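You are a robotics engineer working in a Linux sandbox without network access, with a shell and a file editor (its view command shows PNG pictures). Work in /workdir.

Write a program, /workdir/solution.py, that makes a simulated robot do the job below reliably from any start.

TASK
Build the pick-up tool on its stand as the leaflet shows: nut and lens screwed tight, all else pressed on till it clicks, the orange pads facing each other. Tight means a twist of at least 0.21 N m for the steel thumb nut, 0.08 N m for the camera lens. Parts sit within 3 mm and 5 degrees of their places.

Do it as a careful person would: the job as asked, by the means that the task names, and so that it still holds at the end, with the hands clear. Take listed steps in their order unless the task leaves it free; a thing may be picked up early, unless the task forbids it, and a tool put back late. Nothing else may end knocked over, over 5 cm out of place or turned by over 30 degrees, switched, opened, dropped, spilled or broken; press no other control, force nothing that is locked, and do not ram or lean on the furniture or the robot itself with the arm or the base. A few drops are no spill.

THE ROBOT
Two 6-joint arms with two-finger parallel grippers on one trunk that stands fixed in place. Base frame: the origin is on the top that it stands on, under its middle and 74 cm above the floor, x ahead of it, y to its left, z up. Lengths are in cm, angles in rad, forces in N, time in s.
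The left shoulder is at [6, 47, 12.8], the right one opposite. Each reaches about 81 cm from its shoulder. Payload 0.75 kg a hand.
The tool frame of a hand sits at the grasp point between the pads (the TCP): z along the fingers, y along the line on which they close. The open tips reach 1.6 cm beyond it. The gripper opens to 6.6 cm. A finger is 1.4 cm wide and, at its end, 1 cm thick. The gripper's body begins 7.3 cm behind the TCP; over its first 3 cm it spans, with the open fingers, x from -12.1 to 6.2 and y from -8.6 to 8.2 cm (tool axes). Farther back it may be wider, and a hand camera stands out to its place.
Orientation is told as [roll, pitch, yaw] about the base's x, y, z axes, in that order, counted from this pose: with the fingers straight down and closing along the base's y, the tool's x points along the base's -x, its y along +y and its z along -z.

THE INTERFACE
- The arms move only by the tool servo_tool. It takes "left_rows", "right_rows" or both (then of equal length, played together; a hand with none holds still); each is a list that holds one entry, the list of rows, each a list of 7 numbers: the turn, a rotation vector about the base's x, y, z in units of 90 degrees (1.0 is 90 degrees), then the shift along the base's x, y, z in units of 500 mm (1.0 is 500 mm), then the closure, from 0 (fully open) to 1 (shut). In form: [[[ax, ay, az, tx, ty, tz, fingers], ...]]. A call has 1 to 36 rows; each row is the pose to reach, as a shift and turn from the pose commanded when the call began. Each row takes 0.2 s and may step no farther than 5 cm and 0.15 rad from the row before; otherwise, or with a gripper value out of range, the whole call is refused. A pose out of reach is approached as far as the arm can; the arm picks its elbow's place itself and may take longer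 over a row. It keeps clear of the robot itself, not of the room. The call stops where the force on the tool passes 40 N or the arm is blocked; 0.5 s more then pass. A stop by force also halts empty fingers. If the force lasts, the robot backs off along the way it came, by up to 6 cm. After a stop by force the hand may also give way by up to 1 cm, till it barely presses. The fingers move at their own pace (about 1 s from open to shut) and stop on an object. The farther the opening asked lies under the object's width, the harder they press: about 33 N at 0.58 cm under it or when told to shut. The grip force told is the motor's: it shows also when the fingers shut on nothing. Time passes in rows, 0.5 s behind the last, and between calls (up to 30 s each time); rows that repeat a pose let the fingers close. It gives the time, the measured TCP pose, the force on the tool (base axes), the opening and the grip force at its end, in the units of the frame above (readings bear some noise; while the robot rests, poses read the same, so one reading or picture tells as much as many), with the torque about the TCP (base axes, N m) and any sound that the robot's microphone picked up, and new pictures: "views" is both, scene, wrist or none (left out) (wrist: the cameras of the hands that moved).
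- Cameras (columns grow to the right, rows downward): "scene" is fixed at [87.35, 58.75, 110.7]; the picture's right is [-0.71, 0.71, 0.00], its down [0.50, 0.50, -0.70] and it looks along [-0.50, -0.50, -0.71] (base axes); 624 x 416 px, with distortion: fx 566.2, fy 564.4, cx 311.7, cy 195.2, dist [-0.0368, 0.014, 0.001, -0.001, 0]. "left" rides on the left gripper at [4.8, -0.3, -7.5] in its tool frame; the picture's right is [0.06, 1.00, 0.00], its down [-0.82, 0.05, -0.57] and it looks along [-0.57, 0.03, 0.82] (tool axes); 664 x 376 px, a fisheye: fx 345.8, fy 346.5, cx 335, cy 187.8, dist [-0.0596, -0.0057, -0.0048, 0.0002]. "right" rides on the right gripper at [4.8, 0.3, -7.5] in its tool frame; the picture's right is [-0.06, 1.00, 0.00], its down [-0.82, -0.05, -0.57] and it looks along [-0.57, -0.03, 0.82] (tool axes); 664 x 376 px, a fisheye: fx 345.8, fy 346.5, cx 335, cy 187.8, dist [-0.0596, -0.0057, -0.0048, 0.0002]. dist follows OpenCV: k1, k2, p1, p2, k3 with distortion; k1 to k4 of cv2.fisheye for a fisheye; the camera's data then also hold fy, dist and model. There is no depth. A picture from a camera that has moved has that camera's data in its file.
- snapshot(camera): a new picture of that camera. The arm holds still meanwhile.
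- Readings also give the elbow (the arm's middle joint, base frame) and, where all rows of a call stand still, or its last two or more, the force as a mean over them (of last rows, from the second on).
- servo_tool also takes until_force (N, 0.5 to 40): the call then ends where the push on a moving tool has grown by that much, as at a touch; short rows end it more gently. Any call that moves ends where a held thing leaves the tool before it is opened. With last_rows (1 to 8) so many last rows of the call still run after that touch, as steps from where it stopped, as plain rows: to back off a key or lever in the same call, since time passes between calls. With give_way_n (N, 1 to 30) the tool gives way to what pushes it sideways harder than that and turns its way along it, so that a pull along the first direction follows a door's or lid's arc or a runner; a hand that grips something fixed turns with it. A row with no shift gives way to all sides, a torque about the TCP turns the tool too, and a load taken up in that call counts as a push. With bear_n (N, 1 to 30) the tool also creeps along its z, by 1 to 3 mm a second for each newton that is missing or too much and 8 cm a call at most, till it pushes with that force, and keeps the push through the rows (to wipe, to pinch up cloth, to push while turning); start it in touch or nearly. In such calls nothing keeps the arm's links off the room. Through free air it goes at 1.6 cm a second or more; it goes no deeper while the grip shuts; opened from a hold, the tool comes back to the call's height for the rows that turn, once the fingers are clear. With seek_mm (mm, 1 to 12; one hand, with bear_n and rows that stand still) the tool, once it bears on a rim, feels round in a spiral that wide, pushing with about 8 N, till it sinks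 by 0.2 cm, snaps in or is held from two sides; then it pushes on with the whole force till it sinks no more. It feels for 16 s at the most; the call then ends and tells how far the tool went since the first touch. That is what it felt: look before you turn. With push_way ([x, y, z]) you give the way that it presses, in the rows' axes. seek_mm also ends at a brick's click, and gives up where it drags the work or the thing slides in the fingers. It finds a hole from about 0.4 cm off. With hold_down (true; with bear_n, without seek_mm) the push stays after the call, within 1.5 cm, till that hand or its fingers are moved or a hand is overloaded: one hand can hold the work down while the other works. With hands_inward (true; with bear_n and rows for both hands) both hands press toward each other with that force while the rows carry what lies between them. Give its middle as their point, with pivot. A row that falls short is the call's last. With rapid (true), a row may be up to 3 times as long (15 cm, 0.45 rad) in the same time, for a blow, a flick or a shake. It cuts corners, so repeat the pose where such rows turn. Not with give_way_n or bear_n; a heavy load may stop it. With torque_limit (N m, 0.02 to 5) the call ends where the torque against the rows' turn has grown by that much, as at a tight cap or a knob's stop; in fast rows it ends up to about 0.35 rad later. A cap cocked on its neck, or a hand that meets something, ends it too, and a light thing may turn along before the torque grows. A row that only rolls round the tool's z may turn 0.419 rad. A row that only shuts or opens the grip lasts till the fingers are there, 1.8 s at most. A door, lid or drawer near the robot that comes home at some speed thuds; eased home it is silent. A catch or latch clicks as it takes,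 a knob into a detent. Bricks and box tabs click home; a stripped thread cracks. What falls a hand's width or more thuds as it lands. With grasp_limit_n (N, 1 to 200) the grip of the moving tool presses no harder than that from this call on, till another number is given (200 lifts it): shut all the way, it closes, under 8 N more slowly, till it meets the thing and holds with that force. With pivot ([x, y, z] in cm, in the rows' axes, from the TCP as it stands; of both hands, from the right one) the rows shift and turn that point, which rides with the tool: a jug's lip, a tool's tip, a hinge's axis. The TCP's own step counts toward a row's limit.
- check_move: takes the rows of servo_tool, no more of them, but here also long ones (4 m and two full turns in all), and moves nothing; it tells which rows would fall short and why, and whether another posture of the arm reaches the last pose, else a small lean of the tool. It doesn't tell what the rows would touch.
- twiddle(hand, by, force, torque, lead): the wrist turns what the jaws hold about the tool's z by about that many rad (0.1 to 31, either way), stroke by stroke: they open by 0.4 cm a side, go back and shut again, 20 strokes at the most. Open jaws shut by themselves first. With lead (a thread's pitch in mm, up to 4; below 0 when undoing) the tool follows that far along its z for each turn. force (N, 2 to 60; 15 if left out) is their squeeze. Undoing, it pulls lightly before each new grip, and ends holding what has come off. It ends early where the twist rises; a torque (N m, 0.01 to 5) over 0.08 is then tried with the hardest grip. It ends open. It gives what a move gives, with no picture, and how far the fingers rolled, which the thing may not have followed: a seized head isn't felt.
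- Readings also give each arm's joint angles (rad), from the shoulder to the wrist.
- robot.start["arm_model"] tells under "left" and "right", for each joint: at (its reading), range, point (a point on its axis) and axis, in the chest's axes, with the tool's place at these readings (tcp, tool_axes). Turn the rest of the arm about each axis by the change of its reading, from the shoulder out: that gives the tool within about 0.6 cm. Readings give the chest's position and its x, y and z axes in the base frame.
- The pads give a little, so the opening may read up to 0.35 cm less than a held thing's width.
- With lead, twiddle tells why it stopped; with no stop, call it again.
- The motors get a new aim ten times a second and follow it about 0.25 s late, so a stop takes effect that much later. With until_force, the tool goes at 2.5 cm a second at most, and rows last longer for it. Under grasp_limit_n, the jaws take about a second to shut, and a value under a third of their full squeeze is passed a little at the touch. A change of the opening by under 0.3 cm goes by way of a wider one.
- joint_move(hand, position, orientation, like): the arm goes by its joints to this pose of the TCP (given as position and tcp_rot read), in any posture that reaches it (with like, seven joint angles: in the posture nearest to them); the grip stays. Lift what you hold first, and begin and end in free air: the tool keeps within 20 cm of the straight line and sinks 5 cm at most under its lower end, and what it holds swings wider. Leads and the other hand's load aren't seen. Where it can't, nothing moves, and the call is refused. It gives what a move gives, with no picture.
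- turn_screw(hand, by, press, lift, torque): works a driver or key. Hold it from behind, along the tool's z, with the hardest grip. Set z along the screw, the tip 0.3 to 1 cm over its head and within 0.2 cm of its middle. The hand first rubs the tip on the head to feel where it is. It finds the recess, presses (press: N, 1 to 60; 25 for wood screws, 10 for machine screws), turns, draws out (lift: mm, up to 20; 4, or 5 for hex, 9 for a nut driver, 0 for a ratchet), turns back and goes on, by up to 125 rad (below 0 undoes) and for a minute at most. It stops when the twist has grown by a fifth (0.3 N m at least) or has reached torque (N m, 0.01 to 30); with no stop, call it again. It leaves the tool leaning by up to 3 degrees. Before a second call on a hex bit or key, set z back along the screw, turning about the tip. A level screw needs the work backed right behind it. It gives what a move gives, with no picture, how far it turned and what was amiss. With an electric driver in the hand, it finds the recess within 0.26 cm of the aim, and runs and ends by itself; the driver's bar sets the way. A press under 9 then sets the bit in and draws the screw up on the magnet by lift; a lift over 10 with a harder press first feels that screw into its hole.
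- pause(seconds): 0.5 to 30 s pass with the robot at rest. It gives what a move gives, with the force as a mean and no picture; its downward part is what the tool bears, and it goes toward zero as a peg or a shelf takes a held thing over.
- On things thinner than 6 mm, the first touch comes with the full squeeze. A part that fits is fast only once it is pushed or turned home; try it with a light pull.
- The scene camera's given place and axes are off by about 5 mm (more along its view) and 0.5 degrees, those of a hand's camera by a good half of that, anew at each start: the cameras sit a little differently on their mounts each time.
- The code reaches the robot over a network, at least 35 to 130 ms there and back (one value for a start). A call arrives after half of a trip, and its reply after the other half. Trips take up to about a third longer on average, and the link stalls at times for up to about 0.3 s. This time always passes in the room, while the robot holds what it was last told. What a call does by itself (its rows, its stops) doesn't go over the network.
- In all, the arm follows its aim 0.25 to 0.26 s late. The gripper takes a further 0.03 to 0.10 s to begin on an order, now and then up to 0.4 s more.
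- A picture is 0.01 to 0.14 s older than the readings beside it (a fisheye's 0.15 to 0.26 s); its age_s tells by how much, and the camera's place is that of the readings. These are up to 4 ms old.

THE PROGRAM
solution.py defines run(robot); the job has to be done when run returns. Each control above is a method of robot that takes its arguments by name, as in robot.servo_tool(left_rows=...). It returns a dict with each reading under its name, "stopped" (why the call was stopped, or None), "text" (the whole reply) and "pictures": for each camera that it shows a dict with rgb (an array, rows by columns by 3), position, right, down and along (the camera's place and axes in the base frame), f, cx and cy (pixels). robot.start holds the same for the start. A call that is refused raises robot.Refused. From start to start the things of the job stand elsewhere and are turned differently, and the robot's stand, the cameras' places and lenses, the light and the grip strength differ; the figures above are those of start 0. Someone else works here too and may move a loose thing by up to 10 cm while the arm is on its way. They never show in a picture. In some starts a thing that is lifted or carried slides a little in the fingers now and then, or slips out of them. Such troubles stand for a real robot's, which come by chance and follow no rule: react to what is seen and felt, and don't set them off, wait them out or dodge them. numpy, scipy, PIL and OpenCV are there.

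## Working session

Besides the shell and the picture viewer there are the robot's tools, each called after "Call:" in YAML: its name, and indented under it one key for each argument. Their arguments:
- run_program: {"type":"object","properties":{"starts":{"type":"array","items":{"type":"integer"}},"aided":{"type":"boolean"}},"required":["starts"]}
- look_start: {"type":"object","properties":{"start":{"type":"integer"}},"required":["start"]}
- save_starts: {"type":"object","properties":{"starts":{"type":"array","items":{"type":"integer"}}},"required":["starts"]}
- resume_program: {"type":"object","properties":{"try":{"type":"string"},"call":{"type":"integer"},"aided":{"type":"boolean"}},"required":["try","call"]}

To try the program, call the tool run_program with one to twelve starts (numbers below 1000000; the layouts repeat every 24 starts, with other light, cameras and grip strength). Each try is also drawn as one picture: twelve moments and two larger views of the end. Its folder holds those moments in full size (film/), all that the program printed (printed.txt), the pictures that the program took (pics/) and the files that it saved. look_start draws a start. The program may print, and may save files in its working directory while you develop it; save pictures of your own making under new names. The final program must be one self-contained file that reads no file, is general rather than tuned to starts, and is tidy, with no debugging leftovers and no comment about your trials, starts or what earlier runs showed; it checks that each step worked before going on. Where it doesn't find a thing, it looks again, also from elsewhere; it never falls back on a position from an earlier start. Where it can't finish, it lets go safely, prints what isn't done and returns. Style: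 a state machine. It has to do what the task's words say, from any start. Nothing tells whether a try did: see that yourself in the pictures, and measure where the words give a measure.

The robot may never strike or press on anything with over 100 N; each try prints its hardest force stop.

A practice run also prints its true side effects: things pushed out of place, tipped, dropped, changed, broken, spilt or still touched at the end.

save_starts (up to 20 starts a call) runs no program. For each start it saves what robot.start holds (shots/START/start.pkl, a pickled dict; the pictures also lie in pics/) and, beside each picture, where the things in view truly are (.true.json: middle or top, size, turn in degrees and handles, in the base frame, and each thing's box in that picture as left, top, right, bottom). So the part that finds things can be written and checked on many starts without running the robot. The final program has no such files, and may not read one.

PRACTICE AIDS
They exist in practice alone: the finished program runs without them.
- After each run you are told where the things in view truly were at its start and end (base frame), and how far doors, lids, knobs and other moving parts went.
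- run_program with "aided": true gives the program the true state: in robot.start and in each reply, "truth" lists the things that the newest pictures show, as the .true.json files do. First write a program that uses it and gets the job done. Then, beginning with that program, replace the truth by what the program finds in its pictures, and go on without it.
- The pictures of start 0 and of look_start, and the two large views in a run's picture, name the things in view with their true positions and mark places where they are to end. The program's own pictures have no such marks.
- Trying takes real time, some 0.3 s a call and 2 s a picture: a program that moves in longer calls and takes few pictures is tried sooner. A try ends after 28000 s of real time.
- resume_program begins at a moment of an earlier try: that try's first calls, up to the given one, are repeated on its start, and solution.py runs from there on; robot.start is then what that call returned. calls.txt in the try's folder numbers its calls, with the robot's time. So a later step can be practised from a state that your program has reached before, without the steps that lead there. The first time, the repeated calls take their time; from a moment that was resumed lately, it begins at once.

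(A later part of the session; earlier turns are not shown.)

```bash
cd /workdir && cat src/j_job.py
```

```text
# ----------------------------------------------------------------------------------------
# The job, as a state machine
# ----------------------------------------------------------------------------------------

Step = namedtuple("Step", "kind base place")
STEPS = [
    Step("plate", "stand", flat(0, 0, STAND_TOP)),
    Step("nut", "stand", flat(0, 0, STAND_TOP + 2.4)),
    Step("blue coupling", "plate", flat(0.8, -3.8, 0.8)),
    Step("red coupling", "plate", flat(-2.6, -3.8, 0.8)),
    Step("vacuum block", "plate", flat(6.2, 3.3, 0.8)),
    Step("gripper body", "plate", flat(6.2, -1.8, 0.8)),
    Step("camera", "plate", flat(-6.6, 0, 0.8)),
    Step("lens", "camera", flat(0, 0, 4.45)),
    Step("cup", "vacuum block", flat(-1.6, 0, 5.45)),
    Step("cup", "vacuum block", flat(1.6, 0, 5.45)),
    Step("finger", "gripper body", flat(-1.6, 0, 4.05)),
    Step("finger", "gripper body", flat(1.6, 0, 4.05, np.pi)),
    Step("ring light", "lens", flat(0, 0, 2.05)),
    Step("diffuser", "ring light", flat(0, 0, 0.9)),
]

State = Enum("State", "SURVEY SEARCH CHOOSE PICK SET_DOWN BRING INSERT CHECK PRESS TIGHTEN RESEAT RECOVER PARK END")


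class Job:
    """Each state is a method that does its work and gives the next state; any trouble leads to RECOVER."""

    MOST_TROUBLES, MOST_TRIES, MOST_RESEATS = 16, 5, 14
    SQUEEZES = (6, 9, 14, HARD)

    def __init__(self, robot):
        self.cell = Cell(robot)
        self.mounted, self.spots, self.reseats = [], [], []
        self.plan = self.home = self.handled = None
        self.troubles = self.moves = self.tries = self.pushes = self.snaps = 0
        self.surveyed = self.tight = False

    def run(self, state=State.SURVEY):
        while state is not State.END:
            try:
                state = getattr(self, state.name.lower())()
            except (Trouble, self.cell.robot.Refused) as trouble:
                print(f"Trouble: {trouble}.")
                self.troubles += 1
                state = State.RECOVER if self.troubles < self.MOST_TROUBLES + 4 else State.END
        left = [step.kind for step in STEPS[len(self.mounted):]]
        if left:
            print("Not mounted:", ", ".join(left))
        if self.unclipped() > 0:
            print("Not all the mounted parts are clicked in.")
        elif not left:
            print("The tool is built.")

    def unclipped(self):
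        """How many of the mounted parts have come unclipped, by the sounds that were heard."""
        return sum(clicks(part.kind) for part in self.mounted) - sum(arm.snaps - arm.pops for arm in self.cell.arms)

    def is_fast(self):
        """Whether the part in work has been turned tight or has clicked, if it needs to."""
        kind = self.plan.part.kind
        return self.tight if kind in THREADS else not clicks(kind) or self.plan.arm.snaps > self.snaps

    def badly_held(self, least):
        """Whether the part in the hand was seen with less than the least support, or has tipped in the jaws."""
        return self.plan.part.support < least or tilt_of(self.plan.grip @ self.plan.part.at) > 16 * DEG

    def lose(self, part):
        """Gives up the belief on where a part is, so that it will be searched for."""
        if part in self.cell.things:
            self.cell.drop(part)
            self.spots.append(part.at[:3, 3] * (1, 1, 0))

    def survey(self):
        self.cell.survey()
        self.surveyed = True
        return State.SEARCH

    def search(self):
        self.plan, spots, self.spots = None, self.spots, []
        needed = [kind for step in STEPS[len(self.mounted):][:1] for kind in (step.kind, step.base)]
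        self.cell.search(needed, spots)
        if needed and not (self.loose_parts() and self.cell.all_of(needed[1])):
            print("Not found:", ", ".join(self.cell.missing()))
            return State.PARK
        return State.CHOOSE

    def loose_parts(self):
        """The parts at hand for the next step."""
        return [part for part in self.cell.all_of(STEPS[len(self.mounted)].kind) if part not in self.mounted]

    def seat(self, ahead=0):
        step = STEPS[len(self.mounted) + ahead]
        return Seat(self.cell.all_of(step.base)[0], step.place)

    def plan_for(self, part, ahead=0):
        return Planner(self.cell, part).mounting(self.seat(ahead), 5 + 8 * self.moves)

    def sequel_cost(self, plan):
        """The cost of mounting the other part of a pair after the one of this plan."""
        part = plan.part
        at, part.at = part.at, self.seat().at()
        sequel = self.plan_for(next(other for other in self.loose_parts() if other is not part), 1)
        part.at = at
        return sequel.cost if sequel else 99

    def as_built(self, count):
        """Stand-ins for the parts of the first steps, in the places that they are to have."""
        things = self.cell.all_of("stand")
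        for step in STEPS[:count]:
            base = next(thing for thing in things if thing.kind == step.base)
            things.append(Thing(step.kind, base.at @ step.place, base))
        return things[1:]

    def rescue(self):
        """A plan to move a part from where the tool, as it grows, would keep the hands off it; if there is one."""
        cell = self.cell
        for kind, count in {step.kind: count for count, step in enumerate(STEPS) if count}.items():
            for part in (part for part in cell.all_of(kind) if gap(part, cell.all_of("stand")[0]) < 6):
                later, planner = Planner(cell, part, cell.obstacles(more=self.as_built(count))).gripping(), Planner(cell, part)
                cost = later.cost if later else np.inf
                now = planner.gripping() if cost > 11 else None
                if now and now.cost < cost - 4 and (plan := planner.moving()):
                    return plan
        return None

    def clearing(self, part):
        """A plan to move the loose part that most keeps the hands off this one; if that would help."""
        cell = self.cell
        loose = [thing for thing in cell.things if thing.kind in HANDLING and thing not in (part, *self.mounted)]
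        plan = loose and Planner(cell, part, cell.obstacles(*loose)).gripping()
        if not plan or Planner(cell, part).gripping():
            return None
        hand = apply(part.at @ plan.grip, hand_points(plan.width + 1.2))
        return Planner(cell, min(loose, key=lambda thing: Obstacles([thing], cell.surroundings).room(hand))).moving()

    def choose(self):
        self.plan = None
        if self.unclipped() <= 0:
            self.reseats = []
        elif len(self.reseats) < self.MOST_RESEATS:
            return State.RESEAT
        if len(self.mounted) == len(STEPS) or self.troubles >= self.MOST_TROUBLES:
            return State.PARK
        self.plan = self.rescue() if not self.mounted and self.moves < 4 else None
        if self.plan:
            return State.PICK
        parts = self.loose_parts()
        plans = list(filter(None, map(self.plan_for, parts))) or list(filter(None, [self.clearing(parts[0])]))
        if not plans:
            self.troubles += 3
            for part in parts:
                self.lose(part)
            raise Trouble(f"no hand can get at the {parts[0].kind}")
        self.plan = priced(plans, self.sequel_cost)[0] if len(plans) > 1 else plans[0]
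        return State.PICK

    def pick(self):
        self.handled = self.plan.part
        self.handled.base = None
        if self.handled.kind == "plate" and self.plan.seat.base:
            self.cell.preview(self.plan)
        self.cell.grasp(self.plan, self.handled.merit - 0.07 - 0.04 * min(self.troubles, 4))
        self.home, self.tries = Seat(None, self.handled.at), 0
        self.home = self.cell.lift(self.plan)
        return State.BRING if self.plan.seat.base else State.SET_DOWN

    def set_down(self):
        self.cell.set_down(self.plan.arm, self.plan.seat)
        self.lose(self.plan.part)
        self.troubles, self.moves = self.troubles + 1, self.moves + 1
        return State.SEARCH

    def bring(self):
        self.pushes, self.snaps, self.tight = 0, self.plan.arm.snaps, False
        self.cell.bring(self.plan.arm, self.plan.seat)
        if self.badly_held(HELD_FIT - 0.08):
            raise Trouble(f"the {self.plan.part.kind} has shifted too far in the hand")
        return State.INSERT

    def insert(self):
        """Each further try with the same grip aims a little to another side of the seat."""
        cell, arm, part, seat = self.cell, self.plan.arm, self.plan.part, self.plan.seat
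        aside = turn(Z * 2.4 * self.troubles) @ X * 0.13 * (self.tries > 0)
        cell.insert(arm, Seat(seat.base, seat.place @ pose(aside)))
        cell.withdraw(arm, cell.let_go(arm, seat, resting_height(part.kind)))
        return State.CHECK

    def check(self):
        """A part that sits in its place is made fast if it is not yet; any other is taken up anew."""
        part, fast = self.plan.part, self.is_fast()
        height, least = (0.3, 0.25) if fast else (HANDLING[part.kind].inside + 0.1, GOOD_FIT)
        if fast:
            self.cell.rest_on(part, self.plan.seat)
        if not self.cell.sits(self.plan.arm, part, self.plan.seat, height, least) or not fast and self.pushes == 2:
            print(f"Trouble: the {part.kind} does not sit in its place.")
            self.troubles, part.base = self.troubles + 2, None
            if part.support < GOOD_FIT:
                self.lose(part)
            return State.SEARCH
        if not fast:
            return State.TIGHTEN if part.kind in THREADS else State.PRESS
        self.cell.rest_on(part, self.plan.seat)
        self.mounted.append(part)
        self.troubles, self.moves, self.cell.failed = 0, 0, []
        return State.SEARCH

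    def press(self):
        """A part that is down on its seat and bears a second push without a sound has clicked unheard."""
        arm, part = self.plan.arm, self.plan.part
        self.pushes += 1
        borne = self.cell.push_home(arm, part)
        if borne and self.pushes == 2 and not self.is_fast() and (part.at - self.plan.seat.at())[2, 3] < 0.2:
            arm.snaps += 1
        return State.CHECK

    def tighten(self):
        self.cell.screw(self.plan.arm, self.plan.part, self.plan.seat)
        self.tight = True
        return State.CHECK

    def reseat(self):
        """Tries the clipped parts in turn with ever firmer grips, first the lowest under the part that was handled last."""
        clipped, stack = [part for part in self.mounted if clicks(part.kind)], self.handled.stack()

        def rank(part):
            unlikely = 2.5 * (len(part.stack()) > 3) if part in stack else 4 + max(0, gap(part, self.handled))
            return unlikely + self.reseats.count(part)

        part = min(clipped, key=rank)
        squeeze = HARD if part.kind in STIFF else self.SQUEEZES[self.reseats.count(part) % len(self.SQUEEZES)]
        self.reseats.append(part)
        planner = Planner(self.cell, part)
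        overhung = any(other.kind == "ring light" and part in other.stack()[:-1] for other in clipped)
        plan = planner.ducking() if overhung else planner.gripping()
        if plan and self.cell.reseat(plan, squeeze):
            self.reseats[-1] = None
        return State.CHOOSE

    def recover(self):
        cell, plan = self.cell, self.plan
        unclipped = self.unclipped()
        for arm in cell.arms:
            cell.back_off(arm)
        if plan and plan.arm.held:
            if self.unclipped() > max(unclipped, 0) and plan.seat.base and plan.seat.base.kind == "plate":
                plan.arm.snaps += 1  # it came off with a pop, so it had clicked unheard
            self.tries += 1
            if self.tries >= self.MOST_TRIES or self.troubles >= self.MOST_TROUBLES or self.badly_held(HELD_FIT):
                self.plan = plan._replace(seat=self.home)
                cell.failed.append((plan.arm, self.home.at() @ plan.grip))
            return State.BRING if self.plan.seat.base else State.SET_DOWN
        if self.troubles >= self.MOST_TROUBLES:
            return State.PARK
        if plan and plan.part in cell.things:
            if plan.part.base:
                return State.CHECK
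            cell.failed.append((plan.arm, plan.part.at @ plan.grip))
            self.lose(plan.part)
        return State.SEARCH if self.surveyed else State.SURVEY

    def park(self):
        for arm in self.cell.arms:
            self.cell.park(arm)
        return State.END


def run(robot):
    Job(robot).run()
```

```bash
cd /workdir && cat src/f_arm.py src/a_base.py src/e_belief.py
```

```text
# ----------------------------------------------------------------------------------------
# An arm: readings, its camera, and motion in spite of soft joints
# ----------------------------------------------------------------------------------------

FULL_OPENING = 6.6
TIP = 1.5
MOST_ROWS = 36


class Trouble(Exception):
    """A step did not go as it should."""


class Arm:
    DEAD_BAND = np.array([5, 10, 4.5, 3, 2.5, 5]) * 1e-3
    STIFFNESS = np.array([85, 265, 227, 48, 42, 10.4])
    OFFSETS = np.array([1.5, 1.5, 1.5, 1.5, 1.5, 4.0]) * DEG
    WOBBLE = np.array([0.06, 0.08, 0.08, 0.15, 0.15, 0.2]) * DEG

    def __init__(self, robot, side, belief):
        self.robot, self.side, self.belief = robot, side, belief
        self.sign = 1 if side == "left" else -1
        self.shoulder = np.array([6.0, 47.0 * self.sign, 12.8])
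        self.lens = Lens(robot.start["pictures"][side])
        axes = np.array([[0.06 * self.sign, 0.998, 0], [-0.817, 0.049 * self.sign, -0.575],
                         [-0.574, 0.034 * self.sign, 0.818]]).T
        self.mount = pose((4.75, -0.29 * self.sign, -7.55), Rotation.from_matrix(axes).as_matrix())
        self.offsets, self.wobble, self.lead, self.sag = np.zeros((4, 6))
        self.closure, self.q, self.held, self.width = 0.0, None, None, 0.0
        self.snaps = self.pops = 0
        belief.reset(self, block_diag(np.diag(self.OFFSETS ** 2), np.diag(self.WOBBLE ** 2), spread(0.3, 0.25)))
        self.take(robot.start)
        self.aim = joints_for(self.shoulder, pose(robot.start[side + "_position"], DOWN))
        self.free = True

    def correct(self, change):
        self.offsets = self.offsets + change[:6]
        self.wobble = self.wobble + change[6:12]
        self.mount = moved(self.mount, change[12:])

    def take(self, reply):
        """Notes the readings; the farther the joints have moved, the less is known of their wobble."""
        side = self.side
        rotation = Rotation.from_euler("xyz", reply[side + "_tcp_rot"]).as_matrix() @ DOWN
        q = joints_for(self.shoulder, pose(reply[side + "_position"], rotation))
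        if self.q is not None:
            way = np.abs(q - self.q)
            kept = np.exp(-way / 0.15 - way.max() / 0.6)
            self.wobble = self.wobble * kept
            noise = np.r_[np.ones(6) * way.max() * (0.015 * DEG) ** 2, (1 - kept ** 2) * self.WOBBLE ** 2, np.zeros(6)]
            self.belief.evolve(self, np.r_[np.ones(6), kept, np.ones(6)], np.diag(noise))
        self.q, self.reply = q, reply
        self.opening = reply[side + "_gripper_width"]
        return reply

    def distrust(self):
        """Allows that the hand may be some millimetres from where it is believed to be."""
        self.belief.evolve(self, np.ones(18), np.diag(np.r_[np.zeros(6), 3 * self.WOBBLE, np.zeros(6)] ** 2))

    @property
    def tool(self):
        return self.tool_at(self.q)

    def tool_at(self, q):
        return chain(self.shoulder, q + self.offsets + self.wobble)[0]

    def joints(self, tool):
        """The readings at which the tool truly has this pose."""
        return joints_for(self.shoulder, tool) - self.offsets - self.wobble

    def joint_twists(self, frame):
        """How the tool moves with each joint, as twists in the axes of a frame."""
        _, points, axes = chain(self.shoulder, self.q + self.offsets + self.wobble)
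        return adjoint(inverse(frame)) @ np.c_[axes, np.cross(points, axes)].T

    def sight(self, thing):
        """The thing's pose as the camera should see it, and how that depends on what the belief holds."""
        if thing.holder is self:
            seen_at, by_joints = inverse(self.mount) @ thing.at, np.zeros((6, 6))
        else:
            seen_at, by_joints = inverse(self.tool @ self.mount) @ thing.at, self.joint_twists(thing.at)
        return seen_at, {thing: np.eye(6), self: -np.hstack([by_joints, by_joints, adjoint(inverse(seen_at))])}

    def look(self):
        picture = self.robot.snapshot(camera=self.side)["pictures"][self.side]
        return View(picture, self.lens, self.mount, self.opening)

    def rows(self, path):
        start = chain(self.shoulder, self.aim)[0]
        rows, before = [], np.zeros(3)
        for q in path:
            tool = chain(self.shoulder, q)[0]
            vector = turn_vector(tool[:3, :3] @ start[:3, :3].T)
            before = min(vector, vector - 2 * np.pi * unit(vector), key=lambda v: np.linalg.norm(v - before))
            rows.append(np.r_[before / (np.pi / 2), (tool[:3, 3] - start[:3, 3]) / 50, self.closure].tolist())
        return {self.side + "_rows": [rows]}

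    def paced(self, start, stops, share=1.0):
        """The stops, with as many rows between them as keep each step within a share of what a row may take."""
        path = []
        for end in stops:
            tools = [chain(self.shoulder, q)[0] for q in np.linspace(start, end, 2 + int(np.abs(end - start).max() / 0.2))]
            steps = np.array([twist_between(a, b) for a, b in zip(tools, tools[1:])])
            turning = 0.4 if np.abs(end - start)[:5].max() < 1e-9 else 0.14
            longest = max(np.linalg.norm(steps[:, :3], axis=1).max() / turning, np.linalg.norm(steps[:, 3:], axis=1).max() / 4.6)
            path += list(np.linspace(start, end, 2 + int(len(steps) * longest / share))[1:])
            start = end
        return path

    def play(self, path, **options):
        """Moves the joints' aim along a path; true if it was run to its end."""
        path = self.paced(self.aim, path)
        for first in range(0, len(path), MOST_ROWS):
            part = path[first:first + MOST_ROWS]
            reply = self.take(self.robot.servo_tool(**self.rows(part), views="none", **options))
            stopped = bool(reply["stopped"]) or "out of reach" in reply["text"]
            self.aim, self.free = self.q if stopped else part[-1], False
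            heard = reply.get("heard") or ""
            self.snaps, self.pops = self.snaps + heard.count("snap"), self.pops + heard.count("pop")
            if self.held and (self.opening < 0.55 * self.width or "left the tool" in (reply["stopped"] or "")):
                raise Trouble(f"the {self.part_with().kind} slipped out of the {self.side} hand")
            if stopped:
                return False
        return True

    def part_with(self):
        """Notes that the hand no longer holds its part; gives the part."""
        part, self.held = self.held, None
        part.at, part.holder = self.tool @ part.at, None
        return part

    def aims(self, path):
        """The aims that take the joints along a path: ahead of them by their sag and their dead band."""
        if self.free:
            self.sag = self.aim - self.q - self.lead
        aims = []
        for before, q in zip([self.q] + path, path):
            self.lead = np.clip(self.lead + 3 * (q - before), -self.DEAD_BAND, self.DEAD_BAND)
            aims.append(q + self.lead + self.sag)
        return aims

    def follow(self, path, holds=1, **options):
        """Moves the joints along a path in free air; true if they got to its end."""
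        aims = self.aims(path)
        self.free = self.play(aims + aims[-1:] * holds, **options)
        return self.free

    def load(self, force):
        """How far the aim must be from the joints for the hand to push with a force."""
        return force @ self.joint_twists(pose(self.tool[:3, 3]))[3:] / 100 / self.STIFFNESS

    def nudge(self, shift, yaw=0.0):
        """The joints' change for a short shift of the fingertips by the shoulder's lift and the wrist alone.

        Unlike a straight move, it keeps its line even where a joint sticks or the hand is held up.
        """
        joints, change = [1, 3, 4, 5], np.zeros(6)
        twists = self.joint_twists(pose(apply(self.tool, Z * TIP)))
        change[joints] = np.linalg.solve(twists[2:, joints], np.r_[yaw, shift])
        return change

    def ramp(self, aim, rows, holds=1, **options):
        return self.play(list(np.linspace(self.aim, aim, rows + 1)[1:]) + [aim] * holds, **options)

    def roll(self, angle, rows=1, holds=0, **options):
        return self.ramp(self.aim + np.r_[np.zeros(5), angle], rows, holds, **options)

    def reset_aim(self):
        """Makes the aim known again by naming a pose outright."""
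        goal = chain(self.shoulder, self.q + self.sag)[0]
        angles = Rotation.from_matrix(goal[:3, :3] @ DOWN).as_euler("xyz")
        aim = self.q + self.sag
        self.take(self.robot.joint_move(hand=self.side, position=goal[:3, 3].tolist(), orientation=angles.tolist(),
                                        like=list(self.reply[self.side + "_joint angles"])))
        self.aim, self.free = aim, False

    def line(self, goal, step, start=None):
        """Joint readings along a straight line to a pose."""
        start = self.tool if start is None else start
        shift, turning = goal[:3, 3] - start[:3, 3], turn_vector(goal[:3, :3] @ start[:3, :3].T)
        n = int(max(np.linalg.norm(shift) / step, np.linalg.norm(turning) / 0.11)) + 1
        return [self.joints(pose(start[:3, 3] + shift * k / n, turn(turning * k / n) @ start[:3, :3]))
                for k in range(1, n + 1)]

    def glide(self, goal, step=3.0, **options):
        return self.follow(self.line(goal, step), **options)

    def can_follow(self, path, more=()):
        few = [path[k] for k in np.unique(np.linspace(0, len(path) - 1, 30).astype(int))] + list(more)
        try:
            return "every row is in reach" in self.robot.check_move(**self.rows(np.array(few) + self.sag))["text"]
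        except self.robot.Refused:
            return False

    def hold(self, rows, **options):
        free = self.free
        done = self.play([self.aim] * rows, **options)
        self.free = free and done
        return done

    def grip(self, opening, **options):
        self.set_jaws(opening)
        return self.hold(1, **options)

    def set_jaws(self, opening):
        """Sets the opening that the next rows ask for."""
        self.closure = float(np.clip(1 - opening / FULL_OPENING, 0, 1))

    # Moves near and in touch

    def reaching(self, point, tip=Z * TIP):
        """The hand's pose, shifted so that a point of it lies at a point of the room."""
        return pose(point - apply(self.tool, tip)) @ self.tool

    def miss(self, goal):
        """The shift that the fingertips, or the foot of what they hold, still lack to a pose."""
        foot = self.held.at[:3, 3] if self.held else Z * TIP
        return apply(goal, foot) - apply(self.tool, foot)

    def hover(self, goal, height):
        """Goes to where the shoulder's lift alone will bring the hand down to a pose, and comes there from above."""
        high, low = (self.joints(goal) + self.nudge(Z * h) for h in (height + 1.5, height))
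        rows = len(self.line(raised(goal, height + 1.5), 0.5))
        self.follow([*np.linspace(self.q, high, rows + 1)[1:], *np.linspace(high, low, 6)[1:]], holds=1)

    def steer(self, goal, drop, guided):
        """The joints' change that lets the hand down and halves its sideways miss; a guided hand is left some slack."""
        aside, yaw = self.miss(goal)[:2], yaw_of(goal @ inverse(self.tool))
        aside = unit(aside) * max(0, np.linalg.norm(aside) - 0.1 * guided)
        return self.nudge(np.r_[aside / 2, -drop], np.sign(yaw) * max(0, abs(yaw) - 0.015 * guided) / 2)

    def sink(self, goal, guide=0.0):
        """Lets the hand down in short steps; true if it got to a pose or something clicked.

        Below the height of the guide, what it holds is led by what it enters.
        """
        snaps, lowest, patience = self.snaps, -self.miss(goal)[2], 8
        while (height := -self.miss(goal)[2]) > 0.06 and self.snaps == snaps:
            if height < lowest - 0.1:
                lowest, patience = height, max(patience, 5)
            if not patience or not self.ramp(self.aim + self.steer(goal, 0.2 * (patience > 2), height < guide), 2, 0):
                return False
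            patience -= 1
        return True

    def rise(self, height):
        """Takes the fingertips straight off what they press on, without dragging it sideways."""
        self.ramp(self.aim + self.nudge(Z * height), int(height / 0.3), 0)

    def press(self, goal, most):
        """Pushes down ever harder, with at most this force, till something clicks or the hand is at a pose."""
        rest, snaps, height, force = self.aim, self.snaps, -self.miss(goal)[2], 3
        while force <= most and height > 0 and self.snaps == snaps:
            if not self.ramp(rest + self.load(-Z * force), 2):
                break
            before, height = height, -self.miss(goal)[2]
            rest = rest + self.steer(goal, before - height, True)
            force += 3 * (before - height < 0.1)
        self.ramp(rest, 2, 0)
from collections import namedtuple
from copy import copy
from enum import Enum
from functools import cache
from itertools import product

import cv2
import numpy as np
from numpy.lib.stride_tricks import sliding_window_view
from scipy.linalg import block_diag
from scipy.ndimage import distance_transform_edt
from scipy.spatial.transform import Rotation

# ----------------------------------------------------------------------------------------
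# Poses (4x4 matrices, cm) and twists (turn, shift)
# ----------------------------------------------------------------------------------------

DEG = np.pi / 180
X, Y, Z = np.eye(3)
DOWN = np.diag([-1.0, 1.0, -1.0])


def turn(vector):
    return cv2.Rodrigues(np.asarray(vector, float))[0]


def turn_vector(matrix):
    return Rotation.from_matrix(matrix).as_rotvec()


def pose(position=(0, 0, 0), rotation=None):
    out = np.eye(4)
    out[:3, 3] = position
    if rotation is not None:
        out[:3, :3] = rotation
    return out


def flat(x, y, z=0.0, yaw=0.0):
    return pose((x, y, z), turn(Z * yaw))


def inverse(p):
    return pose(-p[:3, :3].T @ p[:3, 3], p[:3, :3].T)


def apply(p, points):
    return np.asarray(points, float) @ p[:3, :3].T + p[:3, 3]


def moved(p, twist):
    """The pose after a twist given in its own axes."""
    return p @ pose(twist[3:], turn(twist[:3]))


def twist_between(a, b):
    d = inverse(a) @ b
    return np.r_[turn_vector(d[:3, :3]), d[:3, 3]]


def adjoint(p):
    """Carries a twist from the axes of p into the axes that p is given in."""
    out = np.zeros((6, 6))
    out[:3, :3] = out[3:, 3:] = p[:3, :3]
    out[3:, :3] = np.cross(p[:3, 3], p[:3, :3].T).T
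    return out


def yaw_of(p):
    return np.arctan2(p[1, 0], p[0, 0])


def wrap(angle, period=2 * np.pi):
    return (angle + period / 2) % period - period / 2


def unit(v):
    return v / (np.linalg.norm(v, axis=-1, keepdims=True) + 1e-12)


def spaced(start, end, pitch):
    return np.linspace(start, end, int(np.ceil((end - start) / pitch)) + 1)


def spread(turns_deg, shifts):
    """Covariance of a twist from its standard deviations."""
    return np.diag(np.r_[np.ones(3) * turns_deg * DEG, np.ones(3) * shifts] ** 2)
# ----------------------------------------------------------------------------------------
# What is believed about the arms' errors and the things' poses: one Kalman filter
# ----------------------------------------------------------------------------------------


class Belief:
    def __init__(self):
        self.cov = np.zeros((0, 0))
        self.slots = {}

    def reset(self, owner, cov):
        """Forgets all about an owner's errors but this covariance."""
        if owner not in self.slots:
            self.slots[owner] = np.arange(len(cov)) + len(self.cov)
            self.cov = np.pad(self.cov, (0, len(cov)))
        self.evolve(owner, np.zeros(len(cov)), cov)

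    def evolve(self, owner, kept, noise):
        slot = self.slots[owner]
        self.cov[slot] *= kept[:, None]
        self.cov[:, slot] *= kept
        self.cov[np.ix_(slot, slot)] += noise

    def forget(self, owner):
        gone = self.slots.pop(owner)
        self.cov = np.delete(np.delete(self.cov, gone, 0), gone, 1)
        self.slots = {other: slot - len(gone) * (slot[0] > gone[0]) for other, slot in self.slots.items()}

    def doubt(self, jacobians):
        slot, jacobian = self._stack(jacobians)
        return jacobian @ self.cov[np.ix_(slot, slot)] @ jacobian.T

    def learn(self, jacobians, information, pull):
        """Takes in a measurement, given as its information matrix and its pull on the prediction."""
        slot, jacobian = self._stack(jacobians)
        cross = self.cov[:, slot] @ jacobian.T
        gain = cross @ np.linalg.inv(np.eye(len(pull)) + information @ jacobian @ cross[slot])
        self.cov -= gain @ information @ cross.T
        self.cov = (self.cov + self.cov.T) / 2
        change = gain @ pull
        for owner, slot in self.slots.items():
            owner.correct(change[slot])

    def _stack(self, jacobians):
        return np.concatenate([self.slots[owner] for owner in jacobians]), np.hstack(list(jacobians.values()))


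class Thing:
    """A part or a fixture. Its pose is in the base frame, or in the tool frame of the arm that holds it.

    Its base is the thing that it has been put on, if any; its support the share of its edges that were last seen.
    """

    def __init__(self, kind, at, base=None):
        self.kind, self.at, self.base, self.shape = kind, at, base, SHAPES[kind]
        self.holder, self.evidence, self.merit, self.support = None, 0.0, SURE, 0.0

    def correct(self, twist):
        """A round thing keeps its turn about its axis, which no picture can tell."""
        self.at = moved(self.at, twist * (1, 1, symmetry(self.kind) <= 4, 1, 1, 1))

    def stack(self):
        """The things that this one stands on, from the lowest up, and itself."""
        return (self.base.stack() if self.base else []) + [self]

    def footprint(self):
        """An upright shape that encloses the thing, and its pose."""
        if self.at[2, 2] > 0.95:
            return self.shape, self.at
        axis = self.at[:2, 2] if self.at[2, 2] > -0.9 else self.at[:2, 0]
        level = flat(*self.at[:2, 3], 0, np.arctan2(axis[1], axis[0]))
        corners = apply(inverse(level) @ self.at, self.shape.corners)
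        low, high = corners.min(0), corners.max(0)
        return Shape(box("black", *(high - low)[:2], 0, high[2], *(high + low)[:2] / 2), 9), level


def gap(a, b):
    """The distance between the circles that enclose two things' feet."""
    return np.linalg.norm((a.at - b.at)[:2, 3]) - a.shape.radius - b.shape.radius
```

```bash
cd /workdir && cat src/i_world.py src/h_plan.py
```

```text
# ----------------------------------------------------------------------------------------
# What stands where
# ----------------------------------------------------------------------------------------

STOCK = {kind: 1 for kind in [*HANDLING, "stand", "rest"]} | {"cup": 2, "finger": 2}


class Shot(namedtuple("Shot", "arm q view")):
    """A view, and the joint readings at which it was taken."""

    def camera(self):
        return self.arm.tool_at(self.q) @ self.arm.mount


class Surroundings:
    """Where the bench should show and does not, something is taken to stand like a board that leans away."""

    CELLS = np.dstack(np.meshgrid(np.arange(-40.0, 90), np.arange(-80.0, 80), 0.0))
    SLOPE, TOP = 1.8, 28.0

    def __init__(self, shots=(), things=(), arm_bases=()):
        seen, bench = np.zeros((2, *self.CELLS.shape[:2]), bool)
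        for shot in shots:
            view = shot.view
            pixels = view.lens.project(apply(inverse(shot.camera()), self.CELLS))
            plain = np.linalg.norm(tint(cv2.GaussianBlur(view.image, (0, 0), 1.5)) * (0.35, 1, 1), axis=2) < 0.13
            plain = sample(plain * view.clear, pixels, cv2.INTER_NEAREST)
            bench |= cv2.morphologyEx(plain, cv2.MORPH_OPEN, np.ones((3, 3))) > 0
            seen |= cv2.erode(sample(view.clear, pixels, cv2.INTER_NEAREST), np.ones((5, 5))) > 0
        bench |= self.covered(things, 1.2)
        nearest = tuple(distance_transform_edt(~(seen | bench), return_distances=False, return_indices=True))
        hidden = cv2.morphologyEx((seen & ~bench)[nearest].astype(np.uint8), cv2.MORPH_OPEN, np.ones((7, 7))) > 0
        board = hidden & ~self.covered(arm_bases, 4)
        self.inland, self.beside = self.distances(hidden), self.distances(board)
        self.before = cv2.erode(self.distances(board, (30, 1)), np.ones((13, 1)))

    def covered(self, things, margin):
        cells = np.zeros(self.CELLS.shape[:2], bool)
        for shape, at in (thing.footprint() for thing in things):
            cells |= shape.distance(apply(inverse(at), self.CELLS.reshape(-1, 3))).reshape(cells.shape) < margin
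        return cells

    @staticmethod
    def distances(area, pitch=1):
        """How far each cell is from an area; below zero inside it."""
        signed = distance_transform_edt(~area, pitch) - distance_transform_edt(area, pitch) if area.any() else 99.0 + area
        return signed.astype(np.float32)

    def value(self, field, points):
        return sample(field, points[..., :2] - self.CELLS[0, 0, :2])

    def inland_at(self, points):
        return self.value(self.inland, points)

    def room(self, points):
        over = np.maximum(self.value(self.before, points) + points[:, 2] / self.SLOPE, points[:, 2] - self.TOP)
        return np.maximum(self.value(self.beside, points), over).min()


class World:
    def __init__(self, robot):
        self.robot, self.belief = robot, Belief()
        self.arms = [Arm(robot, side, self.belief) for side in ("left", "right")]
        self.fixtures = [Thing("pole", flat(0, 0))] + [Thing("arm base", flat(*arm.shoulder[:2])) for arm in self.arms]
        self.things, self.surroundings = [], Surroundings()

    def all_of(self, kind):
        return [thing for thing in self.things if thing.kind == kind]

    def missing(self):
        return [kind for kind, count in STOCK.items() if len(self.all_of(kind)) < count]

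    def add(self, kind, at, doubt):
        thing = Thing(kind, at)
        self.things.append(thing)
        self.belief.reset(thing, doubt)
        return thing

    def drop(self, thing):
        self.things.remove(thing)
        self.belief.forget(thing)

    def discover(self, arm, view):
        """Notes each upright thing that a view shows, as one seen before or as a new one."""
        scan = Scan(view, arm.tool @ arm.mount, self.surroundings)
        sightings = distinct(scan.guesses(STOCK, SURE, calibrated=False), SURE)
        for merit, kind, at in sorted(sightings, key=lambda s: (not self.all_of(s[1]), STOCK[s[1]], -s[0])):
            seen_at = inverse(scan.camera) @ at
            fits = [(*self.compare(arm, thing, seen_at), thing) for thing in self.all_of(kind)]
            surprise, start, thing = min(fits, key=lambda entry: entry[0], default=(np.inf, seen_at, None))
            if surprise > 20:
                at, start = arm.tool @ arm.mount @ seen_at, seen_at
                eye = (arm.tool @ arm.mount)[:3, 3]
                foot = eye + (at[:3, 3] - eye) * eye[2] / (eye[2] - at[2, 3])
                thing = self.add(kind, flat(*foot[:2], 0, yaw_of(at)), spread([0.1, 0.1, 20], [4, 4, 0.02 + 0.4 * (kind == "finger")]))
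            guess, jacobians = arm.sight(thing)
            fit = Fit(view, thing.shape, guess, self.belief.doubt(jacobians) + model_doubt(thing.shape, guess), on_table=True, start=start)
            thing.evidence += merit - 1.05
            if fit.support > GOOD_FIT - 0.1:
                take_in(arm, thing, fit)

    def compare(self, arm, thing, seen_at):
        """How surprising it would be that a sighting is of this thing, and the sighting turned as the thing is."""
        guess, jacobians = arm.sight(thing)
        angle = yaw_of(inverse(seen_at) @ guess)
        seen_at = seen_at @ flat(0, 0, 0, angle - wrap(angle, 2 * np.pi / symmetry(thing.kind)))
        miss = twist_between(guess, seen_at)
        ray = inverse(guess)[:3, 3]
        doubt = self.belief.doubt(jacobians) + spread(12, 0.15) + block_diag(np.zeros((3, 3)), np.outer(ray, ray) * 0.03 ** 2)
        return miss @ np.linalg.solve(doubt, miss), seen_at

    def prune(self):
        """Keeps the things that were seen well, and of each kind no more than there are."""
        kept = []
        for thing in sorted(self.things, key=lambda thing: -thing.evidence):
            if (thing.evidence < 0.25 or sum(other.kind == thing.kind for other in kept) >= STOCK[thing.kind]
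                    or any(overlap(thing.shape, thing.at, other.shape, other.at) for other in kept + self.fixtures)):
                self.drop(thing)
            else:
                kept.append(thing)

    def scan(self, shot, but=None):
        """A scan of a picture in which the known things are accounted for."""
        arm, q, view = shot
        scan = Scan(view, shot.camera(), self.surroundings)
        for thing in self.things + self.fixtures:
            if thing is not but and thing.holder in (None, arm):
                scan.explain(thing.shape, arm.tool_at(q) @ thing.at if thing.holder else thing.at)
        return scan

    def obstacles(self, *but, more=()):
        standing = [thing for thing in self.things if thing.holder is None and thing not in but]
        return Obstacles([*self.fixtures, *standing, *more], self.surroundings)

    def vacant(self, kind, at):
        """Whether a thing of this kind is missing, and no other stands in this place."""
        return kind in self.missing() and not any(overlap(SHAPES[kind], at, other.shape, other.at)
                                                  for other in self.things + self.fixtures if other.holder is None)

    def observe(self, arm, loose=()):
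        """Takes a picture and refines the belief on the things near by, first on those that show the most edges."""
        view = arm.look()
        for thing in self.things:
            thing.support = 0.0
        seen = {thing: arm.sight(thing)[0] for thing in self.things if thing.holder in (None, arm)}
        seen = {thing: at for thing, at in seen.items()
                if in_view(view, thing.shape, at) > (0.05 if thing.holder or thing.kind == "plate" else 0.3)}

        def neighbours(thing):
            if thing.holder:
                hull = apply(seen[thing], thing.shape.hull)
                return [other for other, at in seen.items() if other.shape.distance(apply(inverse(at), hull)).min() < 0.5]
            return [other for other in seen if other.holder or gap(other, thing) < 6]

        def rank(thing):
            outline = Outline(view, thing.shape, seen[thing], hiders_of(arm, thing, neighbours(thing)))
            return thing.holder is None, -outline.weight.sum()

        for thing in sorted((thing for thing, at in seen.items() if np.linalg.norm(at[:3, 3]) < 36), key=rank):
            thing.support = track(arm, view, thing, neighbours(thing), looseness(thing) if thing.holder or thing in loose else None)
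        return Shot(arm, arm.q, view)

    def merit(self, shot, thing):
        """How well a picture bears out that a thing stands where it is believed to."""
        return self.scan(shot, thing).weigh(thing.shape, thing.at, resting_doubt(thing.at, 0.5, 1, 0.08, 0.08))[0]
# ----------------------------------------------------------------------------------------
# Room for the hand, reach, routes and the choice of grips
# ----------------------------------------------------------------------------------------

JOINT_LOW = np.array([-2.95, -1.75, 0.25, -2.9, 0.2, -2.9])
JOINT_HIGH = np.array([2.95, 1.18, 2.86, 2.9, 2.14, 2.9])
ROUND = np.arange(24) * 15 * DEG
HALVES, QUARTERS = ROUND[::12], ROUND[::6]

# How a part is gripped (height of the fingertips on it, yaws of the hand); the turns that leave it looking the
# same; how far above its seat it first meets its counterpart, and below what height it is surely in; and the
# opening with which the fingertips can press on its top.
Handling = namedtuple("Handling", "tips yaws turns entry inside pressing")
HANDLING = {
    "plate": Handling(1.05, ROUND, [0.0], 3.7, 0.8, None),
    "nut": Handling(0.6, ROUND, ROUND, 1.25, 0.95, None),
    "blue coupling": Handling(0.9, ROUND, ROUND, 0.9, 0.75, 0.1),
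    "red coupling": Handling(0.9, ROUND, ROUND, 0.9, 0.75, 0.1),
    "vacuum block": Handling(1.0, QUARTERS, HALVES, 0.6, 0.3, None),
    "gripper body": Handling(1.8, QUARTERS, HALVES, 0.6, 0.3, None),
    "camera": Handling(2.2, QUARTERS, QUARTERS, 0.6, 0.3, None),
    "lens": Handling(0.85, ROUND, ROUND, 0.55, 0.48, None),
    "cup": Handling(0.5, ROUND, ROUND, 0.7, 0.55, 0.1),
    "finger": Handling(2.2, QUARTERS, [0.0], 0.8, 0.6, 0.1),
    "ring light": Handling(0.25, ROUND, ROUND, 1.5, 1.1, 4.0),
    "diffuser": Handling(0.25, ROUND, ROUND, 0.7, 0.55, 4.0),
}
HANDLES = {"plate": Shape(disc("alu", 3.8, 0, 2.4))}
LYING_GRIPS = {"finger": 3.55, "blue coupling": 1.8, "red coupling": 1.8, "cup": 1.4, "gripper body": 3.0, "camera": 3.2}

# How far above its seat a screwed part's thread starts, and its pitch; the squeeze and the twist for running
# it down; the squeeze and the twists to try for in tightening it.
Thread = namedtuple("Thread", "start pitch squeeze snug hard tight")
THREADS = {"nut": Thread(0.6, 0.1, 18, 0.08, 200, (0.26, 0.24, 0.22)), "lens": Thread(0.3, 0.1, 7, 0.05, 14, (0.11, 0.1, 0.09))}


def downward(x, y, z, yaw, lean=0.0):
    """A tool pose with the camera looking along the yaw; a positive lean swings the fingers back toward it."""
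    return pose((x, y, z), turn(Z * yaw) @ turn(Y * lean) @ DOWN)


def raised(p, height):
    return flat(0, 0, height) @ p


def leans_back(tool):
    """Whether the hand leans as it does to reach in under its own shoulder."""
    return tool[2, 0] > 0.45


def above(tool, height):
    """The hand lifted; drawn back along its fingers too if it would else meet the shoulder or lose sight of what is below."""
    back = tool[:3, 2] * (1, 1, 0) / max(-tool[2, 2], 0.65)
    return pose(height * (Z - back * (tool[2, 0] < 0 or leans_back(tool)))) @ tool


def top_of(shape, at):
    return at[2, 3] - shape.lowest(-at[:3, :3])


def span(shape, grip):
    """Where the two pads of a hand meet a shape, along the line on which they close."""
    pad = apply(grip, [(x, 0, z) for x in np.linspace(-0.6, 0.6, 5) for z in np.linspace(-0.6, TIP - 0.05, 12)])
    eyes = apply(grip, [(0, -200, 0), (0, 200, 0)])
    return [side * 200 * (1 - shape.cast(eye, pad - eye)[0].min()) for side, eye in zip((-1, 1), eyes)]


def grips(kind, at, lean, skew):
    """The hand's poses, in a part's frame, that take it as it stands or lies; each with the width held."""
    how, shape, axis = HANDLING[kind], SHAPES[kind], at[:3, 2]
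    floor = at[2, 3] + shape.lowest(at[:3, :3])
    if abs(axis[2]) > 0.8:
        height = how.tips + 0.7 if axis[2] > 0 else max(shape.middle[2], shape.high[2] - 1.5)
        ways = [(yaw + skew + yaw_of(at), height) for yaw in how.yaws]
    else:
        heights = [LYING_GRIPS.get(kind, how.tips + 0.7), 0.9 * shape.middle[2]]
        ways = product(QUARTERS + np.arctan2(axis[1], axis[0]), heights)
    for yaw, height in ways:
        tool = downward(*apply(at, (0, 0, height)), yaw, lean) @ flat(0, 0, 0.7 - TIP)
        tool = raised(tool, max(0, floor + 0.15 - apply(tool, jaw_points(2))[:, 2].min()))
        low, high = span(HANDLES.get(kind, shape), inverse(at) @ tool)
        if 0.5 < high - low < FULL_OPENING - 0.6:
            yield inverse(at) @ tool @ flat(0, (low + high) / 2), high - low


@cache
def jaw_points(opening):
    points = []
    for z in (TIP, 0.9, 0.0, -1.2, -2.4, -3.6, -4.8, -6.0):
        up = TIP - z
        thickness = np.clip(0.3 + 0.6 * up, 1.0, 3.4)
        xs = np.linspace(min(-0.7, -0.1 - 0.17 * up), 0.9 + (0.24 if z > -3.6 else 0.32) * up, 4)
        points += [(x, side * (opening / 2 + y), z) for x in xs for y in np.linspace(0, thickness, 4) for side in (-1, 1)]
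    return np.array(points)


BODY_POINTS = np.array([(x, y, z) for z, pitch in ((-7.3, 1.6), (-11.0, 3.3))
                        for xs, ys in (((-12.1, 6.2), (-3.0, 3.0)), ((-3.0, 3.3), (-8.6, 8.6)))
                        for x in spaced(*xs, pitch) for y in spaced(*ys, pitch)]
                       + [(x, y, z) for z in (-14, -17, -20) for x in (-3.5, 0, 3.5) for y in (-3.5, 0, 3.5)])


def hand_points(opening):
    return np.vstack([jaw_points(round(opening, 1)), BODY_POINTS])


def forearm_points(arm, q):
    elbow, wrist = chain(arm.shoulder, q)[1][2:4]
    return np.linspace(wrist, elbow, 16)[:10] - Z * 3.5


class Obstacles:
    """The things that a hand must keep off, and the surroundings that it should."""

    def __init__(self, things, surroundings):
        self.solids = [(*thing.footprint(), thing) for thing in things]
        self.surroundings = surroundings

    def room(self, points, stretch=1, guarded=0.0):
        """The least distance between the points and the things; the robot's own parts may count as farther off."""
        least = 9.0
        middle = (points.min(0) + points.max(0))[:2] / 2
        radius = np.linalg.norm(points[:, :2] - middle, axis=1).max()
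        lowest = points[:, 2].min()
        for shape, at, thing in self.solids:
            if np.hypot(*(at[:2, 3] - middle)) < radius + shape.radius + 4 and lowest < at[2, 3] + shape.high[2] + 4:
                local = apply(inverse(at), points)
                distance = shape.distance(local, stretch)
                if thing.base:
                    distance = np.where(local[:, 2] < 0, np.maximum(distance, -local[:, 2]), distance)
                least = min(least, distance.min() + guarded * (thing.kind in ("pole", "arm base")))
        return least


def strain(arm, tool):
    """A cost for the joints' nearness to their ends; infinite beyond them."""
    q = arm.joints(tool)
    margin = np.minimum(q - JOINT_LOW, JOINT_HIGH - q)
    if margin.min() < 0:
        return np.inf
    margin[2] = min(q[2] - JOINT_LOW[2], 5 * (JOINT_HIGH[2] - q[2]))
    return np.maximum(0, 1 - margin / (0.3, 0.1, 0.8, 0.3, 0.15, 0.8)) ** 2 @ (1, 1, 4, 1, 1, 1)


def hand_cost(arm, tool, opening, obstacles):
    """A cost for a pose of the hand among the obstacles; infinite where it cannot be."""
    cost = strain(arm, tool)
    body, jaws = apply(tool, BODY_POINTS), apply(tool, jaw_points(round(opening, 1)))
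    if cost == np.inf or body[:, 2].min() < 0.3 or jaws[:, 2].min() < -0.1:
        return np.inf
    jaw_room = obstacles.room(jaws, 3, 1.5)
    if jaw_room < 0.05:
        return np.inf
    forearm = forearm_points(arm, arm.joints(tool))
    body_room = min(obstacles.room(body, 1, 1.5), obstacles.room(forearm, 1, 1.5) - 1.5)
    if body_room < 1:
        return np.inf
    body_room = min(body_room, body[:, 2].min() + 1.5, obstacles.surroundings.room(np.vstack([body, forearm])))
    return cost + 9 * max(0, 1 - jaw_room / 1.1) ** 2 + 8 * max(0, 1 - body_room / 4) ** 2


def within_reach(arm, tool):
    """The pose, drawn toward the shoulder if the arm would be stretched there."""
    wrist = tool[:3, 3] - tool[:3, 2] * HAND - arm.shoulder
    allowed = np.sqrt(max(58.8 ** 2 - wrist[2] ** 2, 1.0))
    return flat(*wrist[:2] * min(0, allowed / np.hypot(*wrist[:2]) - 1)) @ tool


def routes(arm, goal, obstacles):
    """Paths of joint readings that take the hand and what it holds over the things to a pose, the best first."""
    points = np.vstack([jaw_points(round(arm.opening, 1))[::5], BODY_POINTS])
    if arm.held:
        points = np.vstack([points, apply(arm.held.at, arm.held.shape.hull)])

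    def clearance(q):
        placed = apply(arm.tool_at(q), points)
        return min(obstacles.room(placed), obstacles.surroundings.room(placed), placed[:, 2].min())

    ends = [arm.tool, goal]
    at_ends = [clearance(arm.joints(end)) for end in ends]

    def want(q):
        """How much nearer to the things a pose is than it should be, so far from the route's ends."""
        away = [np.linalg.norm((arm.tool_at(q) - end)[:2, 3]) for end in ends]
        return min(2.5, *(np.array(at_ends) + 0.4 * np.array(away))) - clearance(q)

    narrow = []
    for detour in (None, (26, 20), (24, 36)):
        for height in (0, 10, 14, 18, 22, 27):
            stops = [raised(end, max(0, height - end[2, 3])) for end in ends]
            if detour:
                middle = arm.tool_at((arm.q + arm.joints(goal)) / 2)
                stops.insert(1, pose((detour[0], detour[1] * arm.sign, max(height, 10)), middle[:3, :3]))
            stops = [within_reach(arm, stop) for stop in stops]
            across = arm.paced(arm.joints(stops[0]), [arm.joints(stop) for stop in stops[1:]], 0.8)
            path = arm.line(stops[0], 3.0) + across + arm.line(goal, 3.0, stops[-1])
            wanting = max(want(q) for q in path)
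            if wanting < 0.2:
                yield path
            elif wanting < 2 and min(map(clearance, path)) > min(0.5, *at_ends) - 0.1:
                narrow.append((wanting + 0.2 * len(narrow), path))
    yield from (path for _, path in sorted(narrow, key=lambda entry: entry[0]))
```

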